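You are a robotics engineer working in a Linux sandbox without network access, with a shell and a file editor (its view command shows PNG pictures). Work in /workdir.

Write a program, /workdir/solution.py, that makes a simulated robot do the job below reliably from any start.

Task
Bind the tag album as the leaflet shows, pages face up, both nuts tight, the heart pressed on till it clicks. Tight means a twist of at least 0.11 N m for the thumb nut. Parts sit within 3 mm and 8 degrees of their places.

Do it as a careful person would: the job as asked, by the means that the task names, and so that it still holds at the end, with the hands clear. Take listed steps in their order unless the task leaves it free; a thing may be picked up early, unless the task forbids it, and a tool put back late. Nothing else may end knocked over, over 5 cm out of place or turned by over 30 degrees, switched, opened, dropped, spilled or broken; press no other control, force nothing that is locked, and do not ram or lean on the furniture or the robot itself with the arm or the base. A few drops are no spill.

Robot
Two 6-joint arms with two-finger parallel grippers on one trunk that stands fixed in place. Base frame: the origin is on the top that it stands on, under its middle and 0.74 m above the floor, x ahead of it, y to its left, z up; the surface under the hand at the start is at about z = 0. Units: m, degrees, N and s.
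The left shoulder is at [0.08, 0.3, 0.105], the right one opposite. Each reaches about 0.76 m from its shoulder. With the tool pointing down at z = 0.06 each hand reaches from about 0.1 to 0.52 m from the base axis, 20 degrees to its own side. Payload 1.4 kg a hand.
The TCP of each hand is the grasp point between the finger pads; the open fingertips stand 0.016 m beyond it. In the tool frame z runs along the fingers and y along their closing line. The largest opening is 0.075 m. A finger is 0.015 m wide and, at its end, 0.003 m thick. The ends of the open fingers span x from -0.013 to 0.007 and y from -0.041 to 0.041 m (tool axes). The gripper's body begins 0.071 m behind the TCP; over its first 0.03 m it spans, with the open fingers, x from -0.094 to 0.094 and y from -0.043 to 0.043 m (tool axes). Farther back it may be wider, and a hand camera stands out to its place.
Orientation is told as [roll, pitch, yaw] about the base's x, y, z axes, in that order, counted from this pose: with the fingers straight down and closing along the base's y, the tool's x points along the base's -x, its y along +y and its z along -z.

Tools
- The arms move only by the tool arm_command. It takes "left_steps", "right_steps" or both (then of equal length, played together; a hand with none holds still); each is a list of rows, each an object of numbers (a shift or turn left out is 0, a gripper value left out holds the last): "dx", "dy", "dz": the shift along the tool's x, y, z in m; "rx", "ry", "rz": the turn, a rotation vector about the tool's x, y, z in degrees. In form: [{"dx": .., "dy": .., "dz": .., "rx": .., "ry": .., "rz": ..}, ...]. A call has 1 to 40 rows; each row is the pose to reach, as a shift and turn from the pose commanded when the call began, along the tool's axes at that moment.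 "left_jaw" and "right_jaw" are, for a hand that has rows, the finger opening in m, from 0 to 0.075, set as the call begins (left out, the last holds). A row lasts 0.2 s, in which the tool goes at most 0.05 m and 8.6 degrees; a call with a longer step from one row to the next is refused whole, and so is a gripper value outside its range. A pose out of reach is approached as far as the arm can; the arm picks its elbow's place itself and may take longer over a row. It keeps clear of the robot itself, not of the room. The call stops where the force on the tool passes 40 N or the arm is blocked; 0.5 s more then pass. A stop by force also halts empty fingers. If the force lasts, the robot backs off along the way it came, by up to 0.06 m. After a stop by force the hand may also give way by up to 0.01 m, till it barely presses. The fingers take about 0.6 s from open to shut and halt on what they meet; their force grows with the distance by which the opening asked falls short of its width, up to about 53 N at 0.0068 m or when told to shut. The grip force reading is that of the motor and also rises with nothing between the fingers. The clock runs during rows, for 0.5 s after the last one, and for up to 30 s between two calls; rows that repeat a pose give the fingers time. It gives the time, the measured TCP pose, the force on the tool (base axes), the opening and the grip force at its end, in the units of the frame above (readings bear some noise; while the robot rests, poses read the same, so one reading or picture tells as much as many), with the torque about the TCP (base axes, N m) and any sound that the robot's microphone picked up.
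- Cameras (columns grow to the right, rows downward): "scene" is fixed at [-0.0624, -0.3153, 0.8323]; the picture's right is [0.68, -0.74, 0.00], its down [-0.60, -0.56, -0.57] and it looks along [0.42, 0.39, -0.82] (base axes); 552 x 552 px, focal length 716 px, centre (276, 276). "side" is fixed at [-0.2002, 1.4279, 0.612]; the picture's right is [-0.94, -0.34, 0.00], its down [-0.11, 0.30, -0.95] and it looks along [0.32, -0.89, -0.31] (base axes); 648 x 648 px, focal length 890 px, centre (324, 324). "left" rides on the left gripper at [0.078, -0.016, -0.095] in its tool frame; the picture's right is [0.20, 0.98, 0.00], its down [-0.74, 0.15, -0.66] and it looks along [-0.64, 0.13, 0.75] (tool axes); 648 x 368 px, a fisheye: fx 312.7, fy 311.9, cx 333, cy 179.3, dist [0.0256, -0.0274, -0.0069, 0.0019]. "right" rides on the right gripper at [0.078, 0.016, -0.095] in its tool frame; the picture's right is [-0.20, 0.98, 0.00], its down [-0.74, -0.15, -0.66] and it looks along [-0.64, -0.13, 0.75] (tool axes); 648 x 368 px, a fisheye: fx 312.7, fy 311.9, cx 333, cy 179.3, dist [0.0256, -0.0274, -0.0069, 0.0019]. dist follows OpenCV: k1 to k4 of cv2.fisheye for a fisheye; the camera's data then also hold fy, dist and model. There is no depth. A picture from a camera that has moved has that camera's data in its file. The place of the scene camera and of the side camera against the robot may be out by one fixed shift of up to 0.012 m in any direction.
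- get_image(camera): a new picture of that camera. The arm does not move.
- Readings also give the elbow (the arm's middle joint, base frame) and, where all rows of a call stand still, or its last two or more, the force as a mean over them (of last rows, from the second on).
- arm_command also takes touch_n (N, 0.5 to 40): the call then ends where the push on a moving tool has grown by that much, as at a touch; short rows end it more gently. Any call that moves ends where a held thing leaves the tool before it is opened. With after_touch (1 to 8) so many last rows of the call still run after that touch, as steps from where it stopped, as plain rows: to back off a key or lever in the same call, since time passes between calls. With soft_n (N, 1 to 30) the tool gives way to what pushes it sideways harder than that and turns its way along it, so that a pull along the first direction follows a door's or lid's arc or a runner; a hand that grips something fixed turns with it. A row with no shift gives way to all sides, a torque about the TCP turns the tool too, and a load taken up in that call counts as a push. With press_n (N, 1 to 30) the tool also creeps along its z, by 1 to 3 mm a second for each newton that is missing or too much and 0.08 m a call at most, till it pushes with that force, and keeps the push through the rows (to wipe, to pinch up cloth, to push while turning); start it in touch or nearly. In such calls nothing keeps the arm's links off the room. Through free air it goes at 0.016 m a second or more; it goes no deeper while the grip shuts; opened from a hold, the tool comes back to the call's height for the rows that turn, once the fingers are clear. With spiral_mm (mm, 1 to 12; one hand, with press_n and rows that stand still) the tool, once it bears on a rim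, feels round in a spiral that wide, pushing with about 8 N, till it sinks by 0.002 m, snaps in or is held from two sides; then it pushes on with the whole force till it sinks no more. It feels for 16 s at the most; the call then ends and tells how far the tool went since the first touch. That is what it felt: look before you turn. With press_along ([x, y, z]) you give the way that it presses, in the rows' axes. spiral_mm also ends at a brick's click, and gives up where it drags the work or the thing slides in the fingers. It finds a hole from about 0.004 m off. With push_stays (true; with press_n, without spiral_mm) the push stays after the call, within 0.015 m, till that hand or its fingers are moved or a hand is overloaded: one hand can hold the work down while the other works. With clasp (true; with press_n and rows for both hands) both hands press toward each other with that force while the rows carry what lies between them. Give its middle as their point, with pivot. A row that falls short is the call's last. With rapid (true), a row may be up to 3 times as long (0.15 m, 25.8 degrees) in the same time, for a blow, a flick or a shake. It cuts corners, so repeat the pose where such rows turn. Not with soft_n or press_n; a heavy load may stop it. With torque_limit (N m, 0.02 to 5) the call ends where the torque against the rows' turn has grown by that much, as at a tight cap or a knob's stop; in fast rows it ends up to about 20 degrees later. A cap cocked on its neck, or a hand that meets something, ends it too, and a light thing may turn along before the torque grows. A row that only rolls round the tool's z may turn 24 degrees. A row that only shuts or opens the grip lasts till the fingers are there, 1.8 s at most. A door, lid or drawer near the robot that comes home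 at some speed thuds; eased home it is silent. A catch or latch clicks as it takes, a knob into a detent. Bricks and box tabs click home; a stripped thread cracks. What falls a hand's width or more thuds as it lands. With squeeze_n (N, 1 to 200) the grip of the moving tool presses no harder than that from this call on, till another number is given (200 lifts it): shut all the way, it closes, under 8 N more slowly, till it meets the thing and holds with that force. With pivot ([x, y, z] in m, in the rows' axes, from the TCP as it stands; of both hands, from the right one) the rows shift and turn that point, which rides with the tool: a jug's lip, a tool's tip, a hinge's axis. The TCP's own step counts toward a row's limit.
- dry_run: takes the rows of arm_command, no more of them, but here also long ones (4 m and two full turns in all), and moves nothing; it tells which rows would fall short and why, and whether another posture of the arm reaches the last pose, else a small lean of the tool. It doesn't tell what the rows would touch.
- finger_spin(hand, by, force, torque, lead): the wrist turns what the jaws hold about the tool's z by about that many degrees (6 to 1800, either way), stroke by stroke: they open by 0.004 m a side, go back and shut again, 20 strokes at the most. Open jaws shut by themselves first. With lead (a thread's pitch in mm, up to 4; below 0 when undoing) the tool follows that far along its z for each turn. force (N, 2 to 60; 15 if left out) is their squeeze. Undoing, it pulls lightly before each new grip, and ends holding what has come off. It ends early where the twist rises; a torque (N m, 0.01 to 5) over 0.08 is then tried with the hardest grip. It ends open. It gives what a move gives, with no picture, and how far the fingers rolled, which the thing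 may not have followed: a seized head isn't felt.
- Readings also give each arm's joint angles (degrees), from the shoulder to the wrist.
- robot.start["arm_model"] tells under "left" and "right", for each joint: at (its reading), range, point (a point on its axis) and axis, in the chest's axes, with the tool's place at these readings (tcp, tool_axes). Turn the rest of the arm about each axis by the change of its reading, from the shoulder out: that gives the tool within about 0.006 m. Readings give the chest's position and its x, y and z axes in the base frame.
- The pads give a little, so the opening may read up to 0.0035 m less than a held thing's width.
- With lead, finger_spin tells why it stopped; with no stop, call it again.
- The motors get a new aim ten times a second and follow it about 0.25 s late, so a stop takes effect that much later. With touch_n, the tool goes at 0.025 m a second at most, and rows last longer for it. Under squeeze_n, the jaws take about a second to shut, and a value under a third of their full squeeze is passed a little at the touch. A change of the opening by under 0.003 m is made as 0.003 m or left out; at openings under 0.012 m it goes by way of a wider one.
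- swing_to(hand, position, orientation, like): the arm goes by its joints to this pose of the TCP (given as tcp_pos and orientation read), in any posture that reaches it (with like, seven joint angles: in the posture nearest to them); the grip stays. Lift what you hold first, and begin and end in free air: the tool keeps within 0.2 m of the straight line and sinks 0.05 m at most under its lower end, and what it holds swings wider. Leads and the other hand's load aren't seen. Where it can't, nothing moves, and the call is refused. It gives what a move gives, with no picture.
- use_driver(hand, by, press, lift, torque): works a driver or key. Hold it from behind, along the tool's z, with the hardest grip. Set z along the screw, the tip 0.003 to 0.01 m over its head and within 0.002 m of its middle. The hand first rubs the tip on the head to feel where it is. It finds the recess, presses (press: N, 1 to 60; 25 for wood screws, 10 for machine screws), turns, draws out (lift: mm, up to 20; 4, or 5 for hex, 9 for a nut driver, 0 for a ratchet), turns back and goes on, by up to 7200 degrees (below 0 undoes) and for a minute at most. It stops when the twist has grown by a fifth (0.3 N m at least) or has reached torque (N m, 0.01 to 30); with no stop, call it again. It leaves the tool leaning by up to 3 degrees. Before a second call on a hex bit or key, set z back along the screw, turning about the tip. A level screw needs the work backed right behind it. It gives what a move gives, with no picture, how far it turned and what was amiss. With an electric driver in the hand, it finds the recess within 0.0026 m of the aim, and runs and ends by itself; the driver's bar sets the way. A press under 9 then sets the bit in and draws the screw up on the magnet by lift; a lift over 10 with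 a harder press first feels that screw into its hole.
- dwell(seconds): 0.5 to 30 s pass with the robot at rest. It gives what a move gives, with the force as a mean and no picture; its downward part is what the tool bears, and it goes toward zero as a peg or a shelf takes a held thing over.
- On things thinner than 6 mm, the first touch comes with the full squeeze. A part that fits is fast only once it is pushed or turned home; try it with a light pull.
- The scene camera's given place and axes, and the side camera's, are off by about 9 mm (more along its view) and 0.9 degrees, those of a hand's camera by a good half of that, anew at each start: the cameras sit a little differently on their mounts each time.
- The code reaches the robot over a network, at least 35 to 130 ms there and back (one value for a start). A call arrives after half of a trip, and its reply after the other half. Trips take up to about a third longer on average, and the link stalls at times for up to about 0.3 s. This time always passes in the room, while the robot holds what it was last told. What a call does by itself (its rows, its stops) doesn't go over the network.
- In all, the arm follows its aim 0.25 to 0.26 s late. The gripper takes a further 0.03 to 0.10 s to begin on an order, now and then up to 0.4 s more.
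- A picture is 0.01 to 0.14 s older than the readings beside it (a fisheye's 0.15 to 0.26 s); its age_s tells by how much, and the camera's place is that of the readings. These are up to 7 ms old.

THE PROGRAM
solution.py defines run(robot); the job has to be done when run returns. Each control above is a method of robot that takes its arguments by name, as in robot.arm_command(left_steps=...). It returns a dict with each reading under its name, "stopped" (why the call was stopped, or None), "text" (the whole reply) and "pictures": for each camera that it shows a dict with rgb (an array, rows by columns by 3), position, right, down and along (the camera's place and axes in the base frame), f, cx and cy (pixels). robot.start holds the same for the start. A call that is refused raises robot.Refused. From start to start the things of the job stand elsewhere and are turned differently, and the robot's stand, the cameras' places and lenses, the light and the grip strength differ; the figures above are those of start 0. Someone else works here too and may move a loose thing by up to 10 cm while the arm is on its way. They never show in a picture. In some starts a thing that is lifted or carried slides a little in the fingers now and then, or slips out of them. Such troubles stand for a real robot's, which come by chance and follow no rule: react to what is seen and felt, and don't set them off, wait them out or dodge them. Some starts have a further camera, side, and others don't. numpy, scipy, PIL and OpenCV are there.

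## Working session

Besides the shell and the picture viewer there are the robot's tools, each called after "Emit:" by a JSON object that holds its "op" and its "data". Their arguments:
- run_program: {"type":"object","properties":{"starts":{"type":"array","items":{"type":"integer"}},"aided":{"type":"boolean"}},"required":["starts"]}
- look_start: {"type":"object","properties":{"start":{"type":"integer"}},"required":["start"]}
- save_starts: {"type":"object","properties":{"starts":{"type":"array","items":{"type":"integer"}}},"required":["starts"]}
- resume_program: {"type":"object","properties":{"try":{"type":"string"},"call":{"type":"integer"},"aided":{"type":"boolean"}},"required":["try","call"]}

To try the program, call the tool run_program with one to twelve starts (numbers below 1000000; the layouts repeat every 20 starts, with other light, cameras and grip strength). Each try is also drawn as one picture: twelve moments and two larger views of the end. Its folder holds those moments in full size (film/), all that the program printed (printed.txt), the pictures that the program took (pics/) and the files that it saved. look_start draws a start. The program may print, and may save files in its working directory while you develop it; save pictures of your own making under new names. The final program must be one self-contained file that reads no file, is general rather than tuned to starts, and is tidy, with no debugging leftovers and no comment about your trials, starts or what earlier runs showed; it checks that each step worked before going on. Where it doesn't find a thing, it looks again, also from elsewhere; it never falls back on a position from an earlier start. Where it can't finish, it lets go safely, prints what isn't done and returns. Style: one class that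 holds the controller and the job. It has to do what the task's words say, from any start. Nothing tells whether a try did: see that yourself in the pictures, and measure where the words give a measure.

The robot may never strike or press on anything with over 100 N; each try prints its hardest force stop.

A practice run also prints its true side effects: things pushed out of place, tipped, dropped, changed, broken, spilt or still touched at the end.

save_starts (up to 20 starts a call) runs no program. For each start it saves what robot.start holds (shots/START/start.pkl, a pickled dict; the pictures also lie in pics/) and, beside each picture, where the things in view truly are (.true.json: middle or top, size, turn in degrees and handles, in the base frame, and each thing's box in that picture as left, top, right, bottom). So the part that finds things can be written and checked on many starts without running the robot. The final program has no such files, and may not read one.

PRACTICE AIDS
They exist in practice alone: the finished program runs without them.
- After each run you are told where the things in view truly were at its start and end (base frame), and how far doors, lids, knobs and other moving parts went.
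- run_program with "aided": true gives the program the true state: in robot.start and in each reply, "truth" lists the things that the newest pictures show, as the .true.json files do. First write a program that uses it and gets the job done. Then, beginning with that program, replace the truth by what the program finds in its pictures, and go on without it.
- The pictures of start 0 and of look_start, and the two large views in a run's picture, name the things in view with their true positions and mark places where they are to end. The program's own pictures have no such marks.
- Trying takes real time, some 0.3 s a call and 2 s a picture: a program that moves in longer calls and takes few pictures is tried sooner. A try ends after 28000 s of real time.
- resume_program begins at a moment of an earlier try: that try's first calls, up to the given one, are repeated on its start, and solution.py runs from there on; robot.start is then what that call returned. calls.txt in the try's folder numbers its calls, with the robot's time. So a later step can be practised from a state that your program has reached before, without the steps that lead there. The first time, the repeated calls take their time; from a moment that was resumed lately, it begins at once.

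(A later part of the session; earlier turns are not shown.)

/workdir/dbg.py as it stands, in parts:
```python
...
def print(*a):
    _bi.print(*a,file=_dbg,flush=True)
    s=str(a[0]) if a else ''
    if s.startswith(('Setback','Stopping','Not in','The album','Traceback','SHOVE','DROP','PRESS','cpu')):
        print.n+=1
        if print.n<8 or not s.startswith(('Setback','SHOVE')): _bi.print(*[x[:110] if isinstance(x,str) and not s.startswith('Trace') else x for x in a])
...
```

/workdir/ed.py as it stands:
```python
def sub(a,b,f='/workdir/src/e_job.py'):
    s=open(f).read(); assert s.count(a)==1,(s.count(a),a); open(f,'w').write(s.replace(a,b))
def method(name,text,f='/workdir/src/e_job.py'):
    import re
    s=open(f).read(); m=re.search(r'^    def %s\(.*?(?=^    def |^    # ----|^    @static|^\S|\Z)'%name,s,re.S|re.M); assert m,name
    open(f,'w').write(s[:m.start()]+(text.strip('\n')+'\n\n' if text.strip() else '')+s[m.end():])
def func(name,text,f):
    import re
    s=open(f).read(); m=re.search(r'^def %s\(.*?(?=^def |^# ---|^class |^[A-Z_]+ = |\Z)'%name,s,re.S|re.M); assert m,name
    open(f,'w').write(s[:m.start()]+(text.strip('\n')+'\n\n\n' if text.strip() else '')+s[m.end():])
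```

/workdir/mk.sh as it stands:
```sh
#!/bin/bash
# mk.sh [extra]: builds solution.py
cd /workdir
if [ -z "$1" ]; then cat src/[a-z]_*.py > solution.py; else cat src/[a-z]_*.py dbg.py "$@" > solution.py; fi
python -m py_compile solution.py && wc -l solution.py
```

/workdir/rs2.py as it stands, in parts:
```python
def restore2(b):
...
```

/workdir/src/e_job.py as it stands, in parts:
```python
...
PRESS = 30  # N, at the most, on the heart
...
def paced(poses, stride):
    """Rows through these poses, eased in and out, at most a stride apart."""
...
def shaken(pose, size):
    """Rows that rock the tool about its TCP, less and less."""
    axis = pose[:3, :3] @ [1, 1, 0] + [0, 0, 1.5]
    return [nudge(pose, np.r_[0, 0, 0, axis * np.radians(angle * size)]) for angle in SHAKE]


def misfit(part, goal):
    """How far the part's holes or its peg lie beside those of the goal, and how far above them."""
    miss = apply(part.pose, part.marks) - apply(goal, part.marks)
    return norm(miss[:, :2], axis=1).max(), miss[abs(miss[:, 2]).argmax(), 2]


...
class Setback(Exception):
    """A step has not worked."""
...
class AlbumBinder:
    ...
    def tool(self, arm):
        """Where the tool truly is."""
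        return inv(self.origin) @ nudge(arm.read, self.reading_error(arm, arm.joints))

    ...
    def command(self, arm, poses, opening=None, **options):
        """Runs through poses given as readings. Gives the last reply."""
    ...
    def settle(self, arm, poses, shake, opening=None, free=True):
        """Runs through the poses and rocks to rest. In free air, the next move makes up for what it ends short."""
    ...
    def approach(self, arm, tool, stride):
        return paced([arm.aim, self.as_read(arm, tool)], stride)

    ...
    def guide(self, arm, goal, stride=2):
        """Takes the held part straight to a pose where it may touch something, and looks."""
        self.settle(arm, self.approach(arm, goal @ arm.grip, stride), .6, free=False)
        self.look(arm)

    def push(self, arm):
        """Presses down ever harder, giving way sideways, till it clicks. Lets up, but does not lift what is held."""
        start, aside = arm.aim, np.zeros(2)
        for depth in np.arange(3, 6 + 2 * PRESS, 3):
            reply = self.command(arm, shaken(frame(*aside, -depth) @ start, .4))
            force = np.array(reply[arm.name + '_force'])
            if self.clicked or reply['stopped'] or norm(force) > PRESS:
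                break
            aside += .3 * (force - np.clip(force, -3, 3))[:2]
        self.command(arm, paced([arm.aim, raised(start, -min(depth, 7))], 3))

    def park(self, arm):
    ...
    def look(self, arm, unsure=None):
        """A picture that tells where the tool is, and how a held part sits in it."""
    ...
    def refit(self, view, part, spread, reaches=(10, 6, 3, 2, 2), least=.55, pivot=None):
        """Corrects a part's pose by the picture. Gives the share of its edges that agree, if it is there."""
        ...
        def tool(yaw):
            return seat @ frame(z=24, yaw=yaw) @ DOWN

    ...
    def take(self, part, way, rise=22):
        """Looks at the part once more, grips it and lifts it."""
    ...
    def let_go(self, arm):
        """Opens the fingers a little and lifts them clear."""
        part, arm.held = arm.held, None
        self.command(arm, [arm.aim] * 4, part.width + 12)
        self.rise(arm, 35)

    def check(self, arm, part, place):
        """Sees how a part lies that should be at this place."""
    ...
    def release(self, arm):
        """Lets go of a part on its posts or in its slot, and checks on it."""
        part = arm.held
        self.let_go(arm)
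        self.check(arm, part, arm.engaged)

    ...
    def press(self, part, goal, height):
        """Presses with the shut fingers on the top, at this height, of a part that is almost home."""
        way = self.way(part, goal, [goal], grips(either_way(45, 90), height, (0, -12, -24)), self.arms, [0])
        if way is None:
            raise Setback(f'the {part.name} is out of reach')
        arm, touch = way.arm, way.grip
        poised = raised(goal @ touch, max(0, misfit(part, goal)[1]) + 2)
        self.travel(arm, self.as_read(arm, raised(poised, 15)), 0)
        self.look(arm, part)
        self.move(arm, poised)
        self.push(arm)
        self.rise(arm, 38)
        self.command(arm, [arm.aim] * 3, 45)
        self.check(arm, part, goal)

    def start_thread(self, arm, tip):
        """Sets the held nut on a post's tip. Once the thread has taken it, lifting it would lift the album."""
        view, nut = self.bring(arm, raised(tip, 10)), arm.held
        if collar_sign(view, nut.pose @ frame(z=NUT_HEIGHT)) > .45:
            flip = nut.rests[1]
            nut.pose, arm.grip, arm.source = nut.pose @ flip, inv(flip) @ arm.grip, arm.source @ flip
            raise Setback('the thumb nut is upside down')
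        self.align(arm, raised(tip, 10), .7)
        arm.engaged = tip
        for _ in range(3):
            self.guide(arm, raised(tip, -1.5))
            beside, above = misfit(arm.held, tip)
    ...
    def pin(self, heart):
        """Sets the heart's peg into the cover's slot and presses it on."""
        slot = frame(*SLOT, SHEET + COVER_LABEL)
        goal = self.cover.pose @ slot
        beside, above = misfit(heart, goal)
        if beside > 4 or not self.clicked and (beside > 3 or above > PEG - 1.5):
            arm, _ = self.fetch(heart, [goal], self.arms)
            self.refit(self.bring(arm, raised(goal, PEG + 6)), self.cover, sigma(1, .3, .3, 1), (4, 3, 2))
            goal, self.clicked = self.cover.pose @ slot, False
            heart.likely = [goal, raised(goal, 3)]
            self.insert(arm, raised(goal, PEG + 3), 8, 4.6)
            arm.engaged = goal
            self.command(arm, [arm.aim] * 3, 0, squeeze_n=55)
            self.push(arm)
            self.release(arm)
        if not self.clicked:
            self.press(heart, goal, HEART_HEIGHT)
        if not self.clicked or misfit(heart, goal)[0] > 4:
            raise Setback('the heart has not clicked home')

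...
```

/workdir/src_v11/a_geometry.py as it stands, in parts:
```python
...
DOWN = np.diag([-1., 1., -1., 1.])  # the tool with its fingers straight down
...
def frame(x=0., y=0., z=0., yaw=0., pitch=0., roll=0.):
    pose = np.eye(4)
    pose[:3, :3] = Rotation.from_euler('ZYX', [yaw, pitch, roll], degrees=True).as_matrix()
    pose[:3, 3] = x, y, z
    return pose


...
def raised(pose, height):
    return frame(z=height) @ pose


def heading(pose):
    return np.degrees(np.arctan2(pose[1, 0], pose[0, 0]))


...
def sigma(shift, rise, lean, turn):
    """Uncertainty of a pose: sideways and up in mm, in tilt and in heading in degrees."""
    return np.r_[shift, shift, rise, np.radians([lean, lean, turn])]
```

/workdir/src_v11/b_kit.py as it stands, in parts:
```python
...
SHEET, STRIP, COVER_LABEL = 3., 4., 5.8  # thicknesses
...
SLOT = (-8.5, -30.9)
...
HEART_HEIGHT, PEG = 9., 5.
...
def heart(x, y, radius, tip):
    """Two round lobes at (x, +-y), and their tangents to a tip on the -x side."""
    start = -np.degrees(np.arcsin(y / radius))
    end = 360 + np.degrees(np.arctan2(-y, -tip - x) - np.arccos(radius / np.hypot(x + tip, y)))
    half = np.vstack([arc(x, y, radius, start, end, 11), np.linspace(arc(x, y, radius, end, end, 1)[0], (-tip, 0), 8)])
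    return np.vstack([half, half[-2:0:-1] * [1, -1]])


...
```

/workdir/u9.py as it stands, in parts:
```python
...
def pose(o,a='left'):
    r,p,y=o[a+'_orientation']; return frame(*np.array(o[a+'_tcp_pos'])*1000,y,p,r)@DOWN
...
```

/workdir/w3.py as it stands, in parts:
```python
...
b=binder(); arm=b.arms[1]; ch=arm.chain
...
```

```bash
cd /workdir; sed -n 560,810p src_v11/e_job.py
```

```text
    def leanings(self, part, height):
        """Poses in which a sheet stands on a long edge and leans on the album."""
        patch, poses = footprint(part, 0), []
        for side, lean, y in product((1, -1), (38, 50, 62), range(-66, 67, 12)):
            rest = laid(part.shape, frame(pitch=side * lean))
            outward = (self.posts.pose @ frame(side * x, y) @ rest for x in range(20, 70))
            poses += islice((pose for pose in outward if headroom(apply(pose, patch), height) > -1), 1)
        return poses

    def likelihood(self, view, part, height, former):
        """Corrects a part's guessed pose, and tells how well that explains the picture and rests on something.

        In doubt the part lies in its former way.
        """
        share, rest, plan = self.see(view, part), rest_of(part), plan_of(part)
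        base = apply(plan, footprint(part, -1))
        room = base[:, 2] - height(base)
        if share:
            share -= .15 * lacks_holes(view, self.known(), part)
        if share < .62 or np.percentile(room, 40) < -2.5 or room.min() > 4:
            return 0
        if part.pose[0, 3] > 156 or doubles(view, self.known(part), part):
            return 0
        if stands_round(part, rest) and is_near(view, part):  # upside down, a nut shows its narrow collar
            share -= .35 * ((collar_sign(view, plan @ frame(z=NUT_HEIGHT)) < .6) != (rest is part.rests[0]))
        share -= .02 * np.clip(-np.percentile(room, 8), 0, 4) + .04 * (tilt(plan) > 12) + .12 * (rest is not former)
        return share * .8 ** sum(norm(gap(pose, part.pose)[:3]) < 3 for pose in part.missed)

    def search(self, view, part, anywhere=True):
        """Seeks a part in this picture, first on the open board. Tells whether it was found."""
        height, verdict, poses = self.terrain(part), 0, part.likely
        former = part.rests[0] if part.pose is None else rest_of(part)
        ways = [lambda: self.guesses(view, part, self.known(part, self.board), False, height),
                lambda: self.guesses(view, part, self.known(part), True, height),
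                lambda: self.guesses(view, part, [], False, height)]
        if may_be_upset(part):
            ways.insert(0, lambda: self.upsets(view, part))
        if part.setbacks and part.width > 50:
            ways.append(lambda: self.leanings(part, height))
        for way in ways if anywhere else ways[:1]:
            if verdict < (1.15 if may_be_upset(part) else .85):
                poses = poses + [part.pose] * (part.pose is not None) + way()
                verdict, poses = self.choose(part, poses, lambda: self.likelihood(view, part, height, former)), []
        part.glimpsed = not (verdict and is_near(view, part))
        return verdict > 0

    def survey(self, parts, anywhere=True):
        """Looks over the board, from one place after another, till all these parts are found."""
        for places in (((40, 90), (20, -40)), ((-70, 170), (110, 0), (-90, -20), (90, 210))):
            for arm, (x, y) in product(self.arms, places):
                missing = [part for part in parts if part.pose is None]
                if missing or len(arm.sightings) < 2:
                    self.scan(arm, (x, y * arm.side), missing, anywhere)

    def seek(self, part):
        """Finds a lost part, first around the hand that was at work, and makes sure of it from near by."""
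        for arm in self.arms:
            if part.pose is None and not arm.parked:
                self.scan(arm, self.tool(arm)[:2, 3], [part])
        self.survey([part])
        found = part.pose
        if found is None:
            raise Setback(f'the {part.name} is nowhere to be seen')
        for arm in sorted(self.arms, key=lambda arm: -arm.side * (self.origin @ found)[1, 3]):
            part.pose = found
            if self.scan(arm, found[:2, 3], [part]) and norm(gap(found, part.pose)[:2]) < 40:
                part.glimpsed = False
                return
        part.missed = [*part.missed, found]
        raise Setback(f'the {part.name} is not where it was seen')

    # ---- planning

    def terrain(self, part, margin=1):
        """A function that tells how high the things, other than this part, stand around given points."""
        area = overhead(0, 0, 400, 660, 1)
        drawing = draw(area, self.known(part))
        heights = cv2.dilate(drawing.heights[drawing.faces], np.ones((2 * margin + 1,) * 2))

        def height(points):
            beside = np.interp(abs(points[:, 1]), (304, 305, 340, 380), (-11, 66, 66, 115))
            kit = pick(heights, project(area, apply(inv(area.pose), points)), -11)
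            return np.max([kit, leaflet(points), beside], 0)
        return height

    def free_stands(self, part):
        """Its poses on those of its stands where nothing else is in the part's way, the nearest first."""
        height, patch = self.terrain(part), footprint(part, 11)
        free = [stand @ rest_of(part) for stand in part.stands if headroom(apply(stand, patch), height) > -.5]
        return sorted(free, key=lambda stand: norm(gap(stand, part.pose)[:2]))

    def reaches(self, arm, tool, room):
        """Whether the arm has this much leeway at a pose and just above it, with its wrist off the leaflet."""
        try:
            read = self.as_read(arm, tool)
            wrist = apply(inv(self.origin), [knuckle(arm.chain, posture(arm, read))])
        except Setback:
            return False
        return headroom(wrist, leaflet) > 0 and all(leeway(arm.chain, raised(read, up)) > room for up in (25, 0))

    def keeps_clear(self, arm, tool, opening):
        """Whether the way to a pose, and a little around it, keeps the robot clear of itself."""
        self.clear_for(arm)
        read, margin = self.as_read(arm, tool), 6 + max(0, opening - arm.opening) / 2
        try:
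            poses = self.route(arm, read)[1:]
        except Setback:
            return False
        around = [frame(-6) @ read, read @ frame(y=margin), read @ frame(y=-margin)]
        poses += around + [raised(pose, 30) for pose in around]
        return 'every row is in reach' in self.robot.dry_run(**self.rows(arm, poses))['text']

    def sweep(self, arm, seat):
        """The longest run of headings, clockwise, through which the arm can roll the tool over a nut's seat."""
        def tool(yaw):
            return seat @ frame(z=24, yaw=yaw) @ DOWN

        outward = apply(self.origin, seat[:3, 3]) - arm.chain.points[0]
        middle = np.degrees(np.arctan2(outward[1], outward[0])) - heading(self.origin)
        runs = groupby(middle - 7.5 * np.arange(-15, 16), lambda yaw: self.reaches(arm, tool(yaw), 2))
        run = max((list(yaws) for reached, yaws in runs if reached), key=len, default=[])
        while run and not all(self.keeps_clear(arm, tool(yaw), 36) for yaw in (run[0], run[len(run) // 2], run[-1])):
            run = run[2:-2]
        return np.array(run)

    def way(self, part, start, ends, choice, arms, openings=None, height=None):
        """An arm, a grip, an opening and one of the ends with which the part can be carried from the start.

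        A grip that has been tried twice at this place gives way to the others, and is given up after four times.
        """
        def uses(entry):
            return sum(norm(gap(start @ entry[1], used) / sigma(6, 6, 6, 8)) < 1 for used in part.used) // 2

        height, tried = height or self.terrain(part), set()
        for opening in openings or np.add(part.width, OPEN_BY):
            free = free_grips(part, start, choice, opening, height)[:80]
            free = sorted((entry for entry in free if uses(entry) < 2), key=uses)
            for room, (number, grip), arm in product((12, 4), free, arms):
                if (arm.name, number) in tried or not self.reaches(arm, start @ grip, room):
                    continue
                roomy = (end for end in ends if headroom(apply(end @ grip, BODY), height) > 0)
                end = next((end for end in roomy if self.reaches(arm, end @ grip, room)), None)
                if end is not None:
                    if all(self.keeps_clear(arm, place @ grip, opening) for place in (start, end)):
                        return Record(arm=arm, grip=grip, opening=opening, end=end)
                    tried.add((arm.name, number))
        return None

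    # ---- handling

    def take(self, part, way, rise=22):
        """Looks at the part once more, grips it and lifts it."""
        if way is None:
            raise Setback(f'the {part.name} is out of reach')
        arm, grip, part.used = way.arm, way.grip, [*part.used, part.pose @ way.grip]
        self.travel(arm, self.as_read(arm, raised(part.pose @ grip, 25)), way.opening)
        for _ in range(5):
            view = self.look(arm)
            if not self.see(view, part):
                part.missed = [*part.missed, part.pose]
                self.search(view, part)
                raise Setback(f'the {part.name} is not where it was seen')
            miss = untwist(inv(self.tool(arm)) @ part.pose @ grip)
            if norm(miss[:2]) < 1.2 and abs(miss[2]) < .7:
                break
            self.move(arm, part.pose @ grip, .8)
        if may_be_upset(part):
            seen = part.pose
            if self.search(view, part) and part.pose[:3, 2] @ seen[:3, 2] < .9:
                raise Setback(f'the {part.name} lies otherwise than it seemed')
            part.pose, part.glimpsed = seen, False
        self.command(arm, [arm.aim] * 6, 0, squeeze_n=SQUEEZE)
        tool = self.tool(arm)
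        if not -6 < arm.opening - part.width < 2:
            part.glimpsed = True
            self.command(arm, [arm.aim] * 4, way.opening)
            raise Setback(f'the fingers have not closed on the {part.name}')
        middle = apply(inv(tool) @ part.pose, apply(grip, [0, 0, TIP - 3]))
        arm.held, arm.source, arm.engaged = part, part.pose, None if rise else part.pose
        arm.grip = inv(part.pose) @ tool @ frame(y=middle[1])  # the fingers have centred it
        if rise:
            self.move(arm, raised(tool, rise))
        self.look(arm)

    def let_go(self, arm):
        """Opens the fingers a little and lifts them clear."""
        part, arm.held = arm.held, None
        self.command(arm, [arm.aim] * 4, part.width + 12)
        self.rise(arm, 35)

    def check(self, arm, part, place):
        """Sees how a part lies that should be at this place."""
        part.pose = place
        view = self.look(arm, part)
        if not (self.choose(part, [place, *part.likely], lambda: self.refit(view, part, GUIDED, (6, 4, 3, 2, 2))) > .65
                or self.choose(part, [place], lambda: self.refit(view, part, GUIDED, FAR) or self.follow(view, part))
                or self.search(view, part)):
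            raise Setback(f'the {part.name} is not where it was put')

    def release(self, arm):
        """Lets go of a part on its posts or in its slot, and checks on it."""
        part = arm.held
        self.let_go(arm)
        self.check(arm, part, arm.engaged)

    def lay_by(self, arm, stand):
        """Puts the held part down on a stand."""
        lowest = apply(stand @ arm.grip, hand_points(arm.held.width + 12))[:, 2].min()
        down = raised(stand @ arm.grip, max(.5, 1 - lowest))
        self.carry(arm, raised(down, 15))
        self.settle(arm, self.approach(arm, down, 4), .5, free=False)
        arm.held.pose = stand
        self.let_go(arm)

    def shove(self, part, choice, distance=44):
        """Pushes a part, with the shut fingers, to where there is room, if possible for one of these grips."""
        height, with_part, plan, courses = self.terrain(part), self.terrain(None), plan_of(part), []
        foot, touches = apply(plan, footprint(part, -1)), grips((90, -90, 180, 0), 0, either_way(12, 24))
        for yaw in heading(plan) + np.arange(0, 360, 90):
            course = frame(*plan[:2, 3], 0, yaw)
            shifts = np.linspace(0, distance, 11)[:, None] * course[:3, 0]
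            ahead = [(height(foot + shift) - foot[:, 2]).max() for shift in shifts]
            clutter = np.mean(height(apply(plan, footprint(part, 10)) + shifts[-1]) != 0)
            edge = apply(inv(course), foot)
            behind = course @ frame(*edge[edge[:, 0] < edge[:, 0].min() + 2].mean(0) - [12, 0, 0])
            if max(ahead) < max(0, ahead[0]) + 2.5:
                end = frame(*shifts[-1]) @ part.pose
                courses.append((clutter + (self.way(part, end, [end], choice, self.arms) is None), behind, shifts))
        for _, behind, shifts in sorted(courses, key=lambda entry: entry[0]):
            way = self.way(part, behind, [behind @ frame(distance)], touches, self.arms, [0],
                           lambda points: np.max([with_part(points), *(height(points + s) for s in shifts)], 0))
            if way:
                arm = way.arm
                self.travel(arm, self.as_read(arm, raised(behind @ way.grip, 30)), 0)
                self.look(arm)
                self.move(arm, behind @ way.grip)
                self.command(arm, self.approach(arm, way.end @ way.grip, 6), touch_n=12)
                self.move(arm, raised(frame(*-shifts[1]) @ self.tool(arm), 30), .5)
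                return

    def fetch(self, part, ends, arms, choice=None, spare=None):
        """Takes the part with a grip that suits one of the ends, by way of a stand if need be."""
        choice, spare = choice or part.grips, spare or part.spare
        way = self.way(part, part.pose, ends, choice, arms)
        if way is None:
            suitable = (stand for stand in self.free_stands(part) if self.way(part, stand, ends, choice, arms))
            for stand in islice(suitable, 20):
                detour = self.way(part, part.pose, [stand], spare, self.arms)
                if detour:
                    self.take(part, detour)
                    self.lay_by(detour.arm, stand)
```

```bash
cd /workdir; cat ex23.py; cat st2.sh; cat ex10.py; cat h12.py; cat h7.py; cat dbg.py | head -80
```

```text
VERBOSE=False
def main(b):
    restore2(b); arm=b.arms[1]; b.arms[0].parked=True; h=b.heart; goal=b.cover.pose@frame(*SLOT,SHEET+COVER_LABEL)
    def say(w):
        T=[(t['name'][:11],t['centre'],t['yaw'],t['tilt']) for t in b.robot.truth if t['name'].startswith(('heart','album front'))]
        _bi.print(w,T,'tool yaw %.1f'%heading(b.tool(arm)@DOWN),b.robot.last.get('heard'))
    def measure():
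        v=b.look(arm,h); h.pose=goal; s=b.refit(v,h,sigma(1.5,.3,.3,12)); _bi.print('  measured %.1f share %.2f'%(heading(inv(goal)@h.pose),s))
    measure(); say('start')
    for turn in (12,-28):
        way=b.way(h,h.pose,[h.pose],h.grips,[arm]); b.take(h,way,0); say('gripped')
        b.command(arm,[arm.aim]*3,0,squeeze_n=55)
        base=raised(arm.aim,-5); c=(b.origin@goal)[:3,3]
        for a in (turn/3,turn*2/3,turn):
            p=frame(*c,a)@frame(*-c)@base
            r=b.command(arm,paced([arm.aim,p],2)+shaken(p,.5)); _bi.print('  torque',r['right_wrist_torque'],r['right_force']); b.picture(arm); say('turned %g'%a)
        b.let_go(arm); measure(); say('released')
#!/bin/bash
# st2.sh RUN CALL ex.py : debug build with the state at a look of an earlier run inlined
cd /workdir; python - $1 $2 > /tmp/state_inline.py <<'P'
import sys,pickle
run,n=sys.argv[1],int(sys.argv[2])
S=pickle.load(open(f'runs/{run}/state.pkl','rb')); L=[e for e in pickle.load(open(f'runs/{run}/log.pkl','rb')) if e['n']<=n]
e=L[-1]
for t,p in zip(S['things'],e['poses']): t.pose=p
print('STATE=%r'%pickle.dumps(S)); print('LOOKS=%r'%pickle.dumps([{k:x[k] for k in('arm','tool','read','joints','held','grip','ok')} for x in L]))
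P
cat rs.py rs2.py > /tmp/rs_all.py; ./mk.sh /tmp/state_inline.py /tmp/rs_all.py $3
VERBOSE=False
def main(b):
    b.run()
import pickle,glob,sys,numpy as np
from devlib import *
for d in sorted(sum((glob.glob(f'runs/{p}_*') for p in sys.argv[1:]),[])):
    run=d[5:]; L=entries(run); C={n:o for n,k,kw,o in pickle.load(open(d+'/calls.pkl','rb'))}
    if run[:3] in('063','064'): L=[e for i,e in enumerate(L) if e['held'] is None and (i==0 or L[i-1]['held'])]
    else: L=L[-1:]
    for e in L:
        T=[t for t in C[e['n']].get('truth',[]) if 'heart' in t['name']]
        if run[:3] in('063','064'):
            F=sorted([f for f in glob.glob(f"runs/{run}/pics/*.png") if '/000_' not in f],key=lambda f:int(f.split('/')[-1].split('_')[0])); e['k']+=len(F)-1-max(x['k'] for x in entries(run))
        v=getview(run,e); b=things(e); h=b.heart; p0=b.cover.pose@frame(*SLOT,SHEET+COVER_LABEL); out=[]
        for sp,re in ((sigma(.5,5,6,8),(6,4,3,2,2)),(sigma(.5,5,6,15),(6,4,3,2,2)),(sigma(1.5,.3,.3,12),(10,6,3,2,2))):
            h.pose=p0; s,(a,),(w,)=fit(v,b.known(),[h],p0,sp,re); p=s@p0
            out.append('%5.1f %5.1f %5.1f z%4.1f %.2f'%(*Rotation.from_matrix(p[:3,:3]).as_euler('ZYX',degrees=True),p[2,3]-p0[2,3],a/max(w,1)))
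        print(run,e['n'],'true %2.0f |'%((T[0]['yaw']+90+180)%360-180) if T else '?',' | '.join(out))
import pickle,numpy as np,glob,sys
for run in sorted(sum((glob.glob(f'runs/{p}_*') for p in sys.argv[1:]),[])):
    try: C=[c for c in pickle.load(open(run+'/calls.pkl','rb')) if c[1]=='arm_command']
    except Exception: continue
    J=[m for m,c in enumerate(C) if c[2].get('squeeze_n')==55]
    if not J: continue
    j=J[-1]; arm='left' if 'left_steps' in C[j][2] else 'right'
    i=next(m for m in range(j+1,len(C)) if len(C[m][2].get(arm+'_steps',[]))!=13 or arm+'_jaw' in C[m][2] or abs(C[m][2][arm+'_steps'][-1]['dz'])>6)-1
    F=lambda m:C[m][3][arm+'_force']; P=lambda m:np.array(C[m][3][arm+'_tcp_pos'])*1000
    print(run[5:],arm[0],C[j][3][arm+'_orientation'],'n',i-j,'F0',F(j),'F',F(i-1),F(i),'dP',(P(i)-P(j)).round(1),'after',F(i+1),'open',(P(i+2)-P(i+1)).round(1),'snap' in (C[i][3].get('heard') or ''))

# ======== development only
import pickle as _pk, time as _tm, traceback as _tb
np.set_printoptions(precision=2,suppress=True,linewidth=200)
def overlay(rgb,view,things,s=2):
    im=cv2.resize(rgb,None,fx=s,fy=s,interpolation=cv2.INTER_CUBIC)
    d=draw(view,things,things); P=d.edges[:,:3]; seen=inv(view.pose); px=project(view,apply(seen,P)); n,l=normals(view,apply(seen,P),d.edges[:,3:6]@seen[:3,:3].T)
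    a,b=pick(d.faces,px-1.6*n,1),pick(d.faces,px+1.6*n,1); ok=((a==d.edges[:,6])!=(b==d.edges[:,6]))&(a!=1)&(b!=1)
    for u,v in (px[ok]+.5)*s-.5: cv2.circle(im,(int(u*16),int(v*16)),12,(0,255,0),-1,cv2.LINE_AA,4)
    return im
LOG=[]
import builtins as _bi
_dbg=open('debug.txt','w')
def print(*a):
    _bi.print(*a,file=_dbg,flush=True)
    s=str(a[0]) if a else ''
    if s.startswith(('Setback','Stopping','Not in','The album','Traceback','SHOVE','DROP','PRESS','cpu')):
        print.n+=1
        if print.n<8 or not s.startswith(('Setback','SHOVE')): _bi.print(*[x[:110] if isinstance(x,str) and not s.startswith('Trace') else x for x in a])
print.n=0
CALLS=[]
class Spy:
    def __init__(s,r): s.r=r; s.start=r.start; s.Refused=r.Refused; s.n=0; s.pic=None; s.truth=None; s.k=-1; s.t=0
    def __getattr__(s,k):
        f=getattr(s.r,k)
        def g(**kw):
            s.n+=1; o=f(**kw); s.t=o.get('t',s.t); s.last=o; CALLS.append((s.n,k,kw,{a:b for a,b in o.items() if a not in('pictures',)}))
            if k=='get_image': s.k+=1; s.truth=o.get('truth'); s.pic=list(o['pictures'].values())[0]
            elif k!='dry_run' and (o.get('stopped') or k!='arm_command' or 'sound' in o['text'].lower() or 'heard' in o['text'].lower()):
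                print('   [%d %s]'%(s.n,k),o.get('stopped'),'|',' / '.join(l for l in o['text'].split('\n') if not l.startswith(('left_','right_','chest','t:')))[:400])
            return o
        return g
_Setback=Setback
class Setback(_Setback):
    def __init__(s,m): super().__init__(m+' [%d]'%len(CALLS))
class Dev(AlbumBinder):
    def look(self,arm,unsure=None):
        pred=self.tool(arm); ok=False
        try:
            v=super().look(arm,unsure); ok=True; return v
        finally:
            now=self.tool(arm); e=gap(pred,now)
            LOG.append(dict(n=self.robot.n,k=self.robot.k,arm=arm.name,ok=ok,tool=now,pred=pred,mount=arm.mount,read=arm.read,joints=arm.joints,opening=arm.opening,origin=self.origin,
                poses=[t.pose for t in self.things],held=None if not arm.held else [t is arm.held for t in self.things].index(True),grip=arm.grip))
            if VERBOSE: print('  look',self.robot.n,arm.name,ok,'tcp',now[:3,3],'err',e[:3],np.degrees(e[3:]))
    def refit(self,view,part,spread,reaches=(10,6,3,2,2),*a,**k):
        if not VERBOSE:
            r=super().refit(view,part,spread,reaches,*a,**k)
            if r and LOG and LOG[-1]['k']==self.robot.k: LOG[-1]['poses']=[t.pose for t in self.things]
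            return r
        shift,(agree,),(visible,)=fit(view,self.known(),[part],part.pose,spread,reaches); share=agree/max(visible,1e-9); before=part.pose
        r=super().refit(view,part,spread,reaches,*a,**k)
        if VERBOSE and (r or len(reaches)!=5): print('    refit %s share %.2f vis %.0f'%(getattr(part,'name','posts'),share,visible),(shift@before)[:3,3],Rotation.from_matrix((shift@before)[:3,:3]).as_euler('ZYX',degrees=True),self.versus(part) if r else '')
        if LOG and LOG[-1]['k']==self.robot.k: LOG[-1]['poses']=[t.pose for t in self.things]
        return r
    def take(self,part,way,*a):
        if way is None: return super().take(part,way,*a)
        arm,grip=way.arm,way.grip; eu=lambda g:Rotation.from_matrix((g@DOWN)[:3,:3]).as_euler('ZYX',degrees=True).round()
        print('TAKE',self.robot.n,part.name,arm.name,way.opening,grip[:3,3].round(1),eu(grip),a)
        super().take(part,way,*a)
        d=untwist(inv(grip)@arm.grip)
        if norm(d[:3])>2 or norm(d[3:])>.05: print('  held: opening %.1f grip'%arm.opening,arm.grip[:3,3].round(1),eu(arm.grip))
    def stroke(self,arm,nut,seat,headings,*a):
        z=nut.pose[2,3]; r=super().stroke(arm,nut,seat,headings,*a)
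        if r: print('  stroke',self.robot.n,arm.name,len(headings),'z %.1f free %.2f'%(z,np.median(arm.free_twists)),np.array(r))
        return r
    def press(self,part,*a):
        print('PRESS',self.robot.n,part.name,misfit(part,a[0])); super().press(part,*a); print('  after',misfit(part,a[0]))
    def lay_by(self,arm,stand):
        print('LAYBY',self.robot.n,arm.held.name,stand[:3,3],heading(stand)); super().lay_by(arm,stand)
    def persist(self,step,part,*d):
        print('== %s call %d t %.0f'%(part.name,self.robot.n,self.robot.t)); super().persist(step,part,*d)
    def search(self,view,part,*a):
        r=super().search(view,part,*a); print('  search',self.robot.n,part.name,(part.pose[:3,3],round(heading(part.pose)),round(tilt(plan_of(part))),'rest',[r is rest_of(part) for r in part.rests].index(True)) if r else None)
        if LOG: LOG[-1]['poses']=[t.pose for t in self.things]
        return r
    def shove(self,part,*a):
        print('SHOVE',self.robot.n,part.name); super().shove(part,*a); print('  after',self.robot.n)
    def thread(self,arm,goal):
        n=self.robot.n; super().thread(arm,goal); d=(self.robot.n-n+2)//4
```

```bash
cd /workdir; cp src_v11/e_job.py src/e_job.py; cat > e21.py <<'E'
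from ed import *
method('push','''    def push(self, arm):
        """Presses down ever harder, giving way sideways, till it clicks. Lets up, but does not lift what is held."""
        start, aside = arm.aim, np.zeros(2)
        for depth in np.arange(3, 6 + 2 * PRESS, 3):
            reply = self.command(arm, shaken(frame(*aside, -depth) @ start, .4))
            force = np.array(reply[arm.name + '_force'])
            if self.clicked or reply['stopped'] or norm(force) > PRESS:
                break
            aside += .3 * (force - np.clip(force, -3, 3))[:2]
        self.command(arm, paced([arm.aim, raised(start, -min(depth, 7))], 3))
''')
sub('''        """Sees how a part lies that should be at this place."""''','''        """Sees how a part lies that should be at this place. Gives the view."""''')
sub('''            raise Setback(f'the {part.name} is not where it was put')
''','''            raise Setback(f'the {part.name} is not where it was put')
        return view
''')
sub('''        self.check(arm, part, arm.engaged)
''','''        return self.check(arm, part, arm.engaged)
''')
sub('''        self.command(arm, [arm.aim] * 3, 45)
        self.check(arm, part, goal)
''','''        self.command(arm, [arm.aim] * 3, 45)
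        return self.check(arm, part, goal)

    def straighten(self, view, heart, goal):
        """Turns the heart back if the view shows that it has swivelled in the play of its slot."""
        heart.pose = goal
        self.refit(view, heart, sigma(1.5, .3, .3, 12))
        if abs(heading(inv(goal) @ heart.pose)) > 5.5:
            way = self.way(heart, heart.pose, [goal], heart.grips, self.arms)
            self.take(heart, way, 0)
            self.guide(way.arm, raised(goal, -1))
            self.push(way.arm)
            self.release(way.arm)
''')
sub('''        goal = self.cover.pose @ slot
        beside''','''        goal, view = self.cover.pose @ slot, None
        beside''')
sub('''            self.push(arm)
            self.release(arm)
        if not self.clicked:
            self.press(heart, goal, HEART_HEIGHT)
        if not self.clicked or misfit(heart, goal)[0] > 4:
            raise Setback('the heart has not clicked home')
''','''            self.push(arm)
            view = self.release(arm)
        if not self.clicked:
            view = self.press(heart, goal, HEART_HEIGHT)
        if not self.clicked or misfit(heart, goal)[0] > 4:
            raise Setback('the heart has not clicked home')
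        if view:
            self.straighten(view, heart, goal)
''')
E
python e21.py; awk 'length>120' src/*.py; cat rs.py rs2.py; grep -n "def make_view" -A14 src/c_vision.py
cat > ex24.py <<'E'
VERBOSE=False
def main(b):
    restore2(b); arm=b.arms[1]; b.arms[0].parked=True; h=b.heart; goal=b.cover.pose@frame(*SLOT,SHEET+COVER_LABEL); b.clicked=True
    def say(w):
        T=[(t['name'][:11],t['centre'],t['yaw'],t['tilt']) for t in b.robot.truth if t['name'].startswith(('heart','album front','album back'))]
        _bi.print(w,T,'tool yaw %.1f'%heading(b.tool(arm)@DOWN),b.robot.last.get('heard'))
    def measure():
        v=b.look(arm,h); h.pose=goal; s=b.refit(v,h,sigma(1.5,.3,.3,12)); _bi.print('  measured %.1f share %.2f'%(heading(inv(goal)@h.pose),s)); return v
    measure(); say('start')
    for turn in (-14,-12,-16):
        way=b.way(h,h.pose,[h.pose],h.grips,[arm]); b.take(h,way,0); say('gripped')
        b.command(arm,[arm.aim]*3,0,squeeze_n=55)
        base=raised(arm.aim,-5); c=(b.origin@goal)[:3,3]
        p=frame(*c,turn)@frame(*-c)@base
        r=b.command(arm,paced([arm.aim,p],2)+shaken(p,.5))
        b.let_go(arm); v=measure(); say('released')
        b.straighten(v,h,goal); measure(); say('STRAIGHT')
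E
./st2.sh 062_start115 594 ex24.py
```

```text
def restore(b):
    S=_pk.loads(STATE)
    b.origin=S['origin']
    for t,u in zip(b.things,S['things']): t.pose=u.pose
    for a,u in zip(b.arms,S['arms']): a.mount,a.sightings,a.errors=u.mount,u.sightings,u.errors
def tr(b,name='nut'):
    T=b.robot.truth or []
    return [(t['name'][:9],t['centre'],t['yaw'],t['tilt']) for t in T if name in t['name'] and t['centre'][2]>.025]
def restore2(b):
    restore(b); L=_pk.loads(LOOKS)
    for a in b.arms:
        a.sightings=[]; read,joints=a.read,a.joints
        for e in L:
            if e['arm']==a.name and e['ok']: a.read,a.joints=e['read'],e['joints']; b.learn(a,e['tool'])
        a.read,a.joints=read,joints
        if L[-1]['arm']==a.name and L[-1]['held'] is not None: a.held=b.things[L[-1]['held']]; a.grip=L[-1]['grip']; a.source=a.held.stands[0]
22:def make_view(picture):
23-    """A picture with its colours balanced, its lens, and its camera's pose as read (base frame)."""
24-    image = picture['rgb'].astype(np.float32)
25-    soft = cv2.GaussianBlur(image, (0, 0), 2)
26-    light = soft.mean(2)
27-    colourful = np.ptp(soft, axis=2) / (light + 1)
28-    bright = light >= np.median(light)
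29-    neutral = bright & (colourful <= np.median(colourful[bright]))
30-    image *= (GREY / np.maximum(np.median(soft[neutral], 0), 1)).astype(np.float32)
31-
32-    soft = cv2.GaussianBlur(image, (0, 0), 1.2)
33-    dark = ((soft.max(2) < 85) & (np.ptp(soft, axis=2) < np.minimum(28, 6 + .4 * soft.max(2)))).astype(np.uint8)
34-    dark = cv2.morphologyEx(dark, cv2.MORPH_CLOSE, np.ones((5, 5)))
35-    dark = cv2.morphologyEx(dark, cv2.MORPH_OPEN, np.ones((3, 3)))
36-    _, labels, stats, _ = cv2.connectedComponentsWithStats(dark)
2014 solution.py
```

Emit:
{"op": "resume_program", "data": {"try": "062_start115", "call": 594, "aided": true}}

```text
start 115: the program ran to its end; ended at 1626 s after 64 calls; force stops 0; side effects: none; picture: runs/065_start115/film.png
truly, at the start (base frame, m): spine strip middle [0.257, -0.145, 0.021], turned 0.0 degrees; album page middle [0.327, 0.17, 0.022], turned -90.0 degrees; spine strip middle [0.257, -0.191, 0.021], turned 0.0 degrees; album page middle [0.227, 0.17, 0.022], turned -90.0 degrees; spine strip middle [0.257, -0.237, 0.021], turned 0.0 degrees; album page middle [0.422, 0.17, 0.022], turned -90.0 degrees; spine strip middle [0.257, -0.283, 0.021], turned 0.0 degrees; album front cover middle [0.417, -0.225, 0.023], turned -90.0 degrees; thumb nut middle [0.47, -0.176, 0.017], turned -83.0 degrees; thumb nut middle [0.308, 0.07, 0.017], turned 51.0 degrees; heart brad middle [0.396, 0.016, 0.018], turned -144.0 degrees; yellow t-shirt middle [0.314, 0.383, 0.037], its own corners (two of the hem, then the upper outer ends) [[0.328, 0.334, 0.005], [0.268, 0.352, 0.006], [0.227, 0.381, 0.005], [0.327, 0.418, 0.006]], the middle of its top edge [0.268, 0.365, 0.051], 18% lying open; t-shirt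 basket middle [0.302, 0.38, 0.033], turned 0.0 degrees; folded teal t-shirt middle [0.282, -0.434, 0.03], turned -89.0 degrees; folded teal t-shirt middle [0.288, -0.429, 0.01], turned -91.0 degrees; album kit board middle [0.322, -0.03, 0.01], turned -90.0 degrees
truly, at the end (base frame, m): album page middle [0.287, -0.03, 0.021], turned -90.0 degrees; spine strip middle [0.306, -0.03, 0.022], turned 90.0 degrees; album page middle [0.288, -0.029, 0.028], turned -89.0 degrees; spine strip middle [0.306, -0.029, 0.029], turned 91.0 degrees; album page middle [0.287, -0.03, 0.035], turned -89.0 degrees; spine strip middle [0.306, -0.029, 0.036], turned 90.0 degrees; album front cover middle [0.287, -0.03, 0.043], turned -89.0 degrees; thumb nut middle [0.306, -0.07, 0.047], turned -21.0 degrees; thumb nut middle [0.306, 0.01, 0.047], turned 73.0 degrees; heart brad middle [0.279, -0.061, 0.049], turned -99.0 degrees; album back cover middle [0.287, -0.03, 0.029], turned -89.0 degrees; album kit board middle [0.322, -0.03, 0.01], turned -90.0 degrees; yellow t-shirt middle [0.314, 0.383, 0.037], its own corners (two of the hem, then the upper outer ends) [[0.328, 0.334, 0.005], [0.268, 0.352, 0.006], [0.227, 0.381, 0.005], [0.327, 0.418, 0.006]], the middle of its top edge [0.268, 0.365, 0.051], 18% lying open; t-shirt basket middle [0.302, 0.38, 0.033], turned 0.0 degrees; album leaflet middle [0.592, -0.03, 0.133], turned -90.0 degrees; red tape gun middle [0.111, 0.67, 0.029], turned 0.0 degrees
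  measured 2.1 share 0.90
start [('album front', [0.287, -0.03, 0.043], -90.0, 0), ('heart brad', [0.279, -0.061, 0.049], -87.0, 0), ('album back ', [0.287, -0.03, 0.029], -90.0, 0)] tool yaw 1.0 None
gripped [('album front', [0.287, -0.03, 0.043], -90.0, 0), ('heart brad', [0.279, -0.061, 0.049], -87.0, 0), ('album back ', [0.287, -0.03, 0.029], -90.0, 0)] tool yaw 2.5 None
  measured 3.1 share 0.91
released [('album front', [0.287, -0.03, 0.043], -90.0, 0), ('heart brad', [0.279, -0.061, 0.049], -87.0, 0), ('album back ', [0.287, -0.03, 0.029], -91.0, 0)] tool yaw -10.5 None
  measured 3.1 share 0.91
STRAIGHT [('album front', [0.287, -0.03, 0.043], -90.0, 0), ('heart brad', [0.279, -0.061, 0.049], -87.0, 0), ('album back ', [0.287, -0.03, 0.029], -91.0, 0)] tool yaw -10.5 None
gripped [('album front', [0.287, -0.03, 0.043], -90.0, 0), ('heart brad', [0.279, -0.061, 0.049], -87.0, 0), ('album back ', [0.287, -0.03, 0.029], -90.0, 0)] tool yaw 2.0 None
  measured -2.3 share 0.90
released [('album front', [0.287, -0.03, 0.043], -90.0, 0), ('heart brad', [0.279, -0.06, 0.049], -92.0, 0), ('album back ', [0.287, -0.03, 0.029], -91.0, 0)] tool yaw -9.5 None
  measured -2.1 share 0.90
STRAIGHT [('album front', [0.287, -0.03, 0.043], -90.0, 0), ('heart brad', [0.279, -0.06, 0.049], -92.0, 0), ('album back ', [0.287, -0.03, 0.029], -91.0, 0)] tool yaw -9.5 None
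gripped [('album front', [0.287, -0.03, 0.043], -90.0, 0), ('heart brad', [0.279, -0.06, 0.049], -92.0, 0), ('album back ', [0.287, -0.03, 0.029], -90.0, 0)] tool yaw -2.6 None
  measured -10.4 share 0.92
released [('album front', [0.287, -0.03, 0.043], -90.0, 0), ('heart brad', [0.279, -0.061, 0.049], -100.0, 0), ('album back ', [0.287, -0.03, 0.029], -91.0, 0)] tool yaw -18.2 None
  measured -8.9 share 0.88
STRAIGHT [('album front', [0.287, -0.03, 0.043], -89.0, 0), ('heart brad', [0.279, -0.061, 0.049], -99.0, 0), ('album back ', [0.287, -0.03, 0.029], -89.0, 0)] tool yaw -1.5 None
cpu 9.925705155 t 1624.9
```

```bash
cd /workdir; cat > e22.py <<'E'
from ed import *
method('straighten','''    def straighten(self, view, heart, goal):
        """Turns the heart back if it has swivelled in its slot. The fingers turn farther, as they slip on it."""
        for slip in (4, 7, 10):
            heart.pose = goal
            self.refit(view, heart, sigma(1.5, .3, .3, 12))
            swivel = heading(inv(goal) @ heart.pose)
            if abs(swivel) < 5.5:
                return
            end = goal @ frame(z=-4, yaw=-np.sign(swivel) * slip)
            way = self.way(heart, heart.pose, [end], heart.grips, self.arms)
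            self.take(heart, way, 0)
            arm = way.arm
            self.command(arm, [arm.aim] * 3, 0, squeeze_n=55)
            self.settle(arm, self.approach(arm, end @ arm.grip, 2), .5, free=False)
            view = self.release(arm)
''')
E
python e22.py; awk 'length>120' src/*.py; sed -i 's/for turn in (-14,-12,-16)/for turn in (-24,-22,20,-20)/' ex24.py; ./st2.sh 062_start115 594 ex24.py
```

```text
2019 solution.py
```

Emit:
{"op": "resume_program", "data": {"try": "062_start115", "call": 594, "aided": true}}

```text
start 115: the program ran to its end; ended at 1743 s after 115 calls; force stops 0; side effects: none; picture: runs/066_start115/film.png
truly, at the start (base frame, m): spine strip middle [0.257, -0.145, 0.021], turned 0.0 degrees; album page middle [0.327, 0.17, 0.022], turned -90.0 degrees; spine strip middle [0.257, -0.191, 0.021], turned 0.0 degrees; album page middle [0.227, 0.17, 0.022], turned -90.0 degrees; spine strip middle [0.257, -0.237, 0.021], turned 0.0 degrees; album page middle [0.422, 0.17, 0.022], turned -90.0 degrees; spine strip middle [0.257, -0.283, 0.021], turned 0.0 degrees; album front cover middle [0.417, -0.225, 0.023], turned -90.0 degrees; thumb nut middle [0.47, -0.176, 0.017], turned -83.0 degrees; thumb nut middle [0.308, 0.07, 0.017], turned 51.0 degrees; heart brad middle [0.396, 0.016, 0.018], turned -144.0 degrees; yellow t-shirt middle [0.314, 0.383, 0.037], its own corners (two of the hem, then the upper outer ends) [[0.328, 0.334, 0.005], [0.268, 0.352, 0.006], [0.227, 0.381, 0.005], [0.327, 0.418, 0.006]], the middle of its top edge [0.268, 0.365, 0.051], 18% lying open; t-shirt basket middle [0.302, 0.38, 0.033], turned 0.0 degrees; folded teal t-shirt middle [0.282, -0.434, 0.03], turned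 -89.0 degrees; folded teal t-shirt middle [0.288, -0.429, 0.01], turned -91.0 degrees; album kit board middle [0.322, -0.03, 0.01], turned -90.0 degrees
truly, at the end (base frame, m): album page middle [0.287, -0.03, 0.021], turned -90.0 degrees; spine strip middle [0.306, -0.03, 0.022], turned 90.0 degrees; album page middle [0.288, -0.029, 0.028], turned -90.0 degrees; spine strip middle [0.306, -0.029, 0.029], turned 91.0 degrees; album page middle [0.287, -0.03, 0.035], turned -90.0 degrees; spine strip middle [0.306, -0.029, 0.036], turned 90.0 degrees; album front cover middle [0.287, -0.03, 0.043], turned -90.0 degrees; thumb nut middle [0.306, -0.07, 0.047], turned -21.0 degrees; thumb nut middle [0.306, 0.01, 0.047], turned 73.0 degrees; heart brad middle [0.279, -0.061, 0.049], turned -93.0 degrees; album back cover middle [0.287, -0.03, 0.029], turned -90.0 degrees; album kit board middle [0.322, -0.03, 0.01], turned -90.0 degrees; yellow t-shirt middle [0.314, 0.383, 0.037], its own corners (two of the hem, then the upper outer ends) [[0.328, 0.334, 0.005], [0.268, 0.352, 0.006], [0.227, 0.381, 0.005], [0.327, 0.418, 0.006]], the middle of its top edge [0.268, 0.365, 0.051], 18% lying open; t-shirt basket middle [0.302, 0.38, 0.033], turned 0.0 degrees; album leaflet middle [0.592, -0.03, 0.133], turned -90.0 degrees; folded teal t-shirt middle [0.288, -0.429, 0.01], turned -91.0 degrees
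heart brad', [0.279, -0.061, 0.049], -87.0, 0), ('album back ', [0.287, -0.03, 0.029], -90.0, 0)] tool yaw 1.0 None
gripped [('album front', [0.287, -0.03, 0.043], -90.0, 0), ('heart brad', [0.279, -0.061, 0.049], -87.0, 0), ('album back ', [0.287, -0.03, 0.029], -90.0, 0)] tool yaw 2.6 None
  measured 3.6 share 0.93
released [('album front', [0.287, -0.03, 0.043], -90.0, 0), ('heart brad', [0.279, -0.061, 0.049], -87.0, 0), ('album back ', [0.287, -0.03, 0.029], -91.0, 0)] tool yaw -20.4 None
  measured 3.5 share 0.93
STRAIGHT [('album front', [0.287, -0.03, 0.043], -90.0, 0), ('heart brad', [0.279, -0.061, 0.049], -87.0, 0), ('album back ', [0.287, -0.03, 0.029], -91.0, 0)] tool yaw -20.4 None
gripped [('album front', [0.287, -0.03, 0.043], -90.0, 0), ('heart brad', [0.279, -0.061, 0.049], -87.0, 0), ('album back ', [0.287, -0.03, 0.029], -91.0, 0)] tool yaw 2.6 None
  measured -1.3 share 0.92
released [('album front', [0.287, -0.03, 0.043], -90.0, 0), ('heart brad', [0.279, -0.061, 0.049], -91.0, 0), ('album back ', [0.287, -0.03, 0.029], -91.0, 0)] tool yaw -19.2 None
  measured -1.1 share 0.92
STRAIGHT [('album front', [0.287, -0.03, 0.043], -90.0, 0), ('heart brad', [0.279, -0.061, 0.049], -91.0, 0), ('album back ', [0.287, -0.03, 0.029], -91.0, 0)] tool yaw -19.3 None
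gripped [('album front', [0.287, -0.03, 0.043], -90.0, 0), ('heart brad', [0.279, -0.061, 0.049], -91.0, 0), ('album back ', [0.287, -0.03, 0.029], -91.0, 0)] tool yaw -2.2 None
  measured 7.9 share 0.92
released [('album front', [0.287, -0.03, 0.043], -89.0, 0), ('heart brad', [0.279, -0.061, 0.049], -81.0, 0), ('album back ', [0.287, -0.03, 0.029], -89.0, 0)] tool yaw 17.5 None
  measured 3.7 share 0.91
STRAIGHT [('album front', [0.287, -0.03, 0.043], -89.0, 0), ('heart brad', [0.279, -0.061, 0.049], -86.0, 0), ('album back ', [0.287, -0.03, 0.029], -89.0, 0)] tool yaw 9.7 None
gripped [('album front', [0.287, -0.03, 0.043], -90.0, 0), ('heart brad', [0.279, -0.061, 0.049], -86.0, 0), ('album back ', [0.287, -0.03, 0.029], -90.0, 0)] tool yaw 3.8 None
  measured -2.6 share 0.91
released [('album front', [0.287, -0.03, 0.043], -90.0, 0), ('heart brad', [0.279, -0.061, 0.049], -93.0, 0), ('album back ', [0.287, -0.03, 0.029], -90.0, 0)] tool yaw -15.9 None
  measured -2.3 share 0.90
STRAIGHT [('album front', [0.287, -0.03, 0.043], -90.0, 0), ('heart brad', [0.279, -0.061, 0.049], -93.0, 0), ('album back ', [0.287, -0.03, 0.029], -90.0, 0)] tool yaw -15.9 None
cpu 16.504773816 t 1741.8
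```

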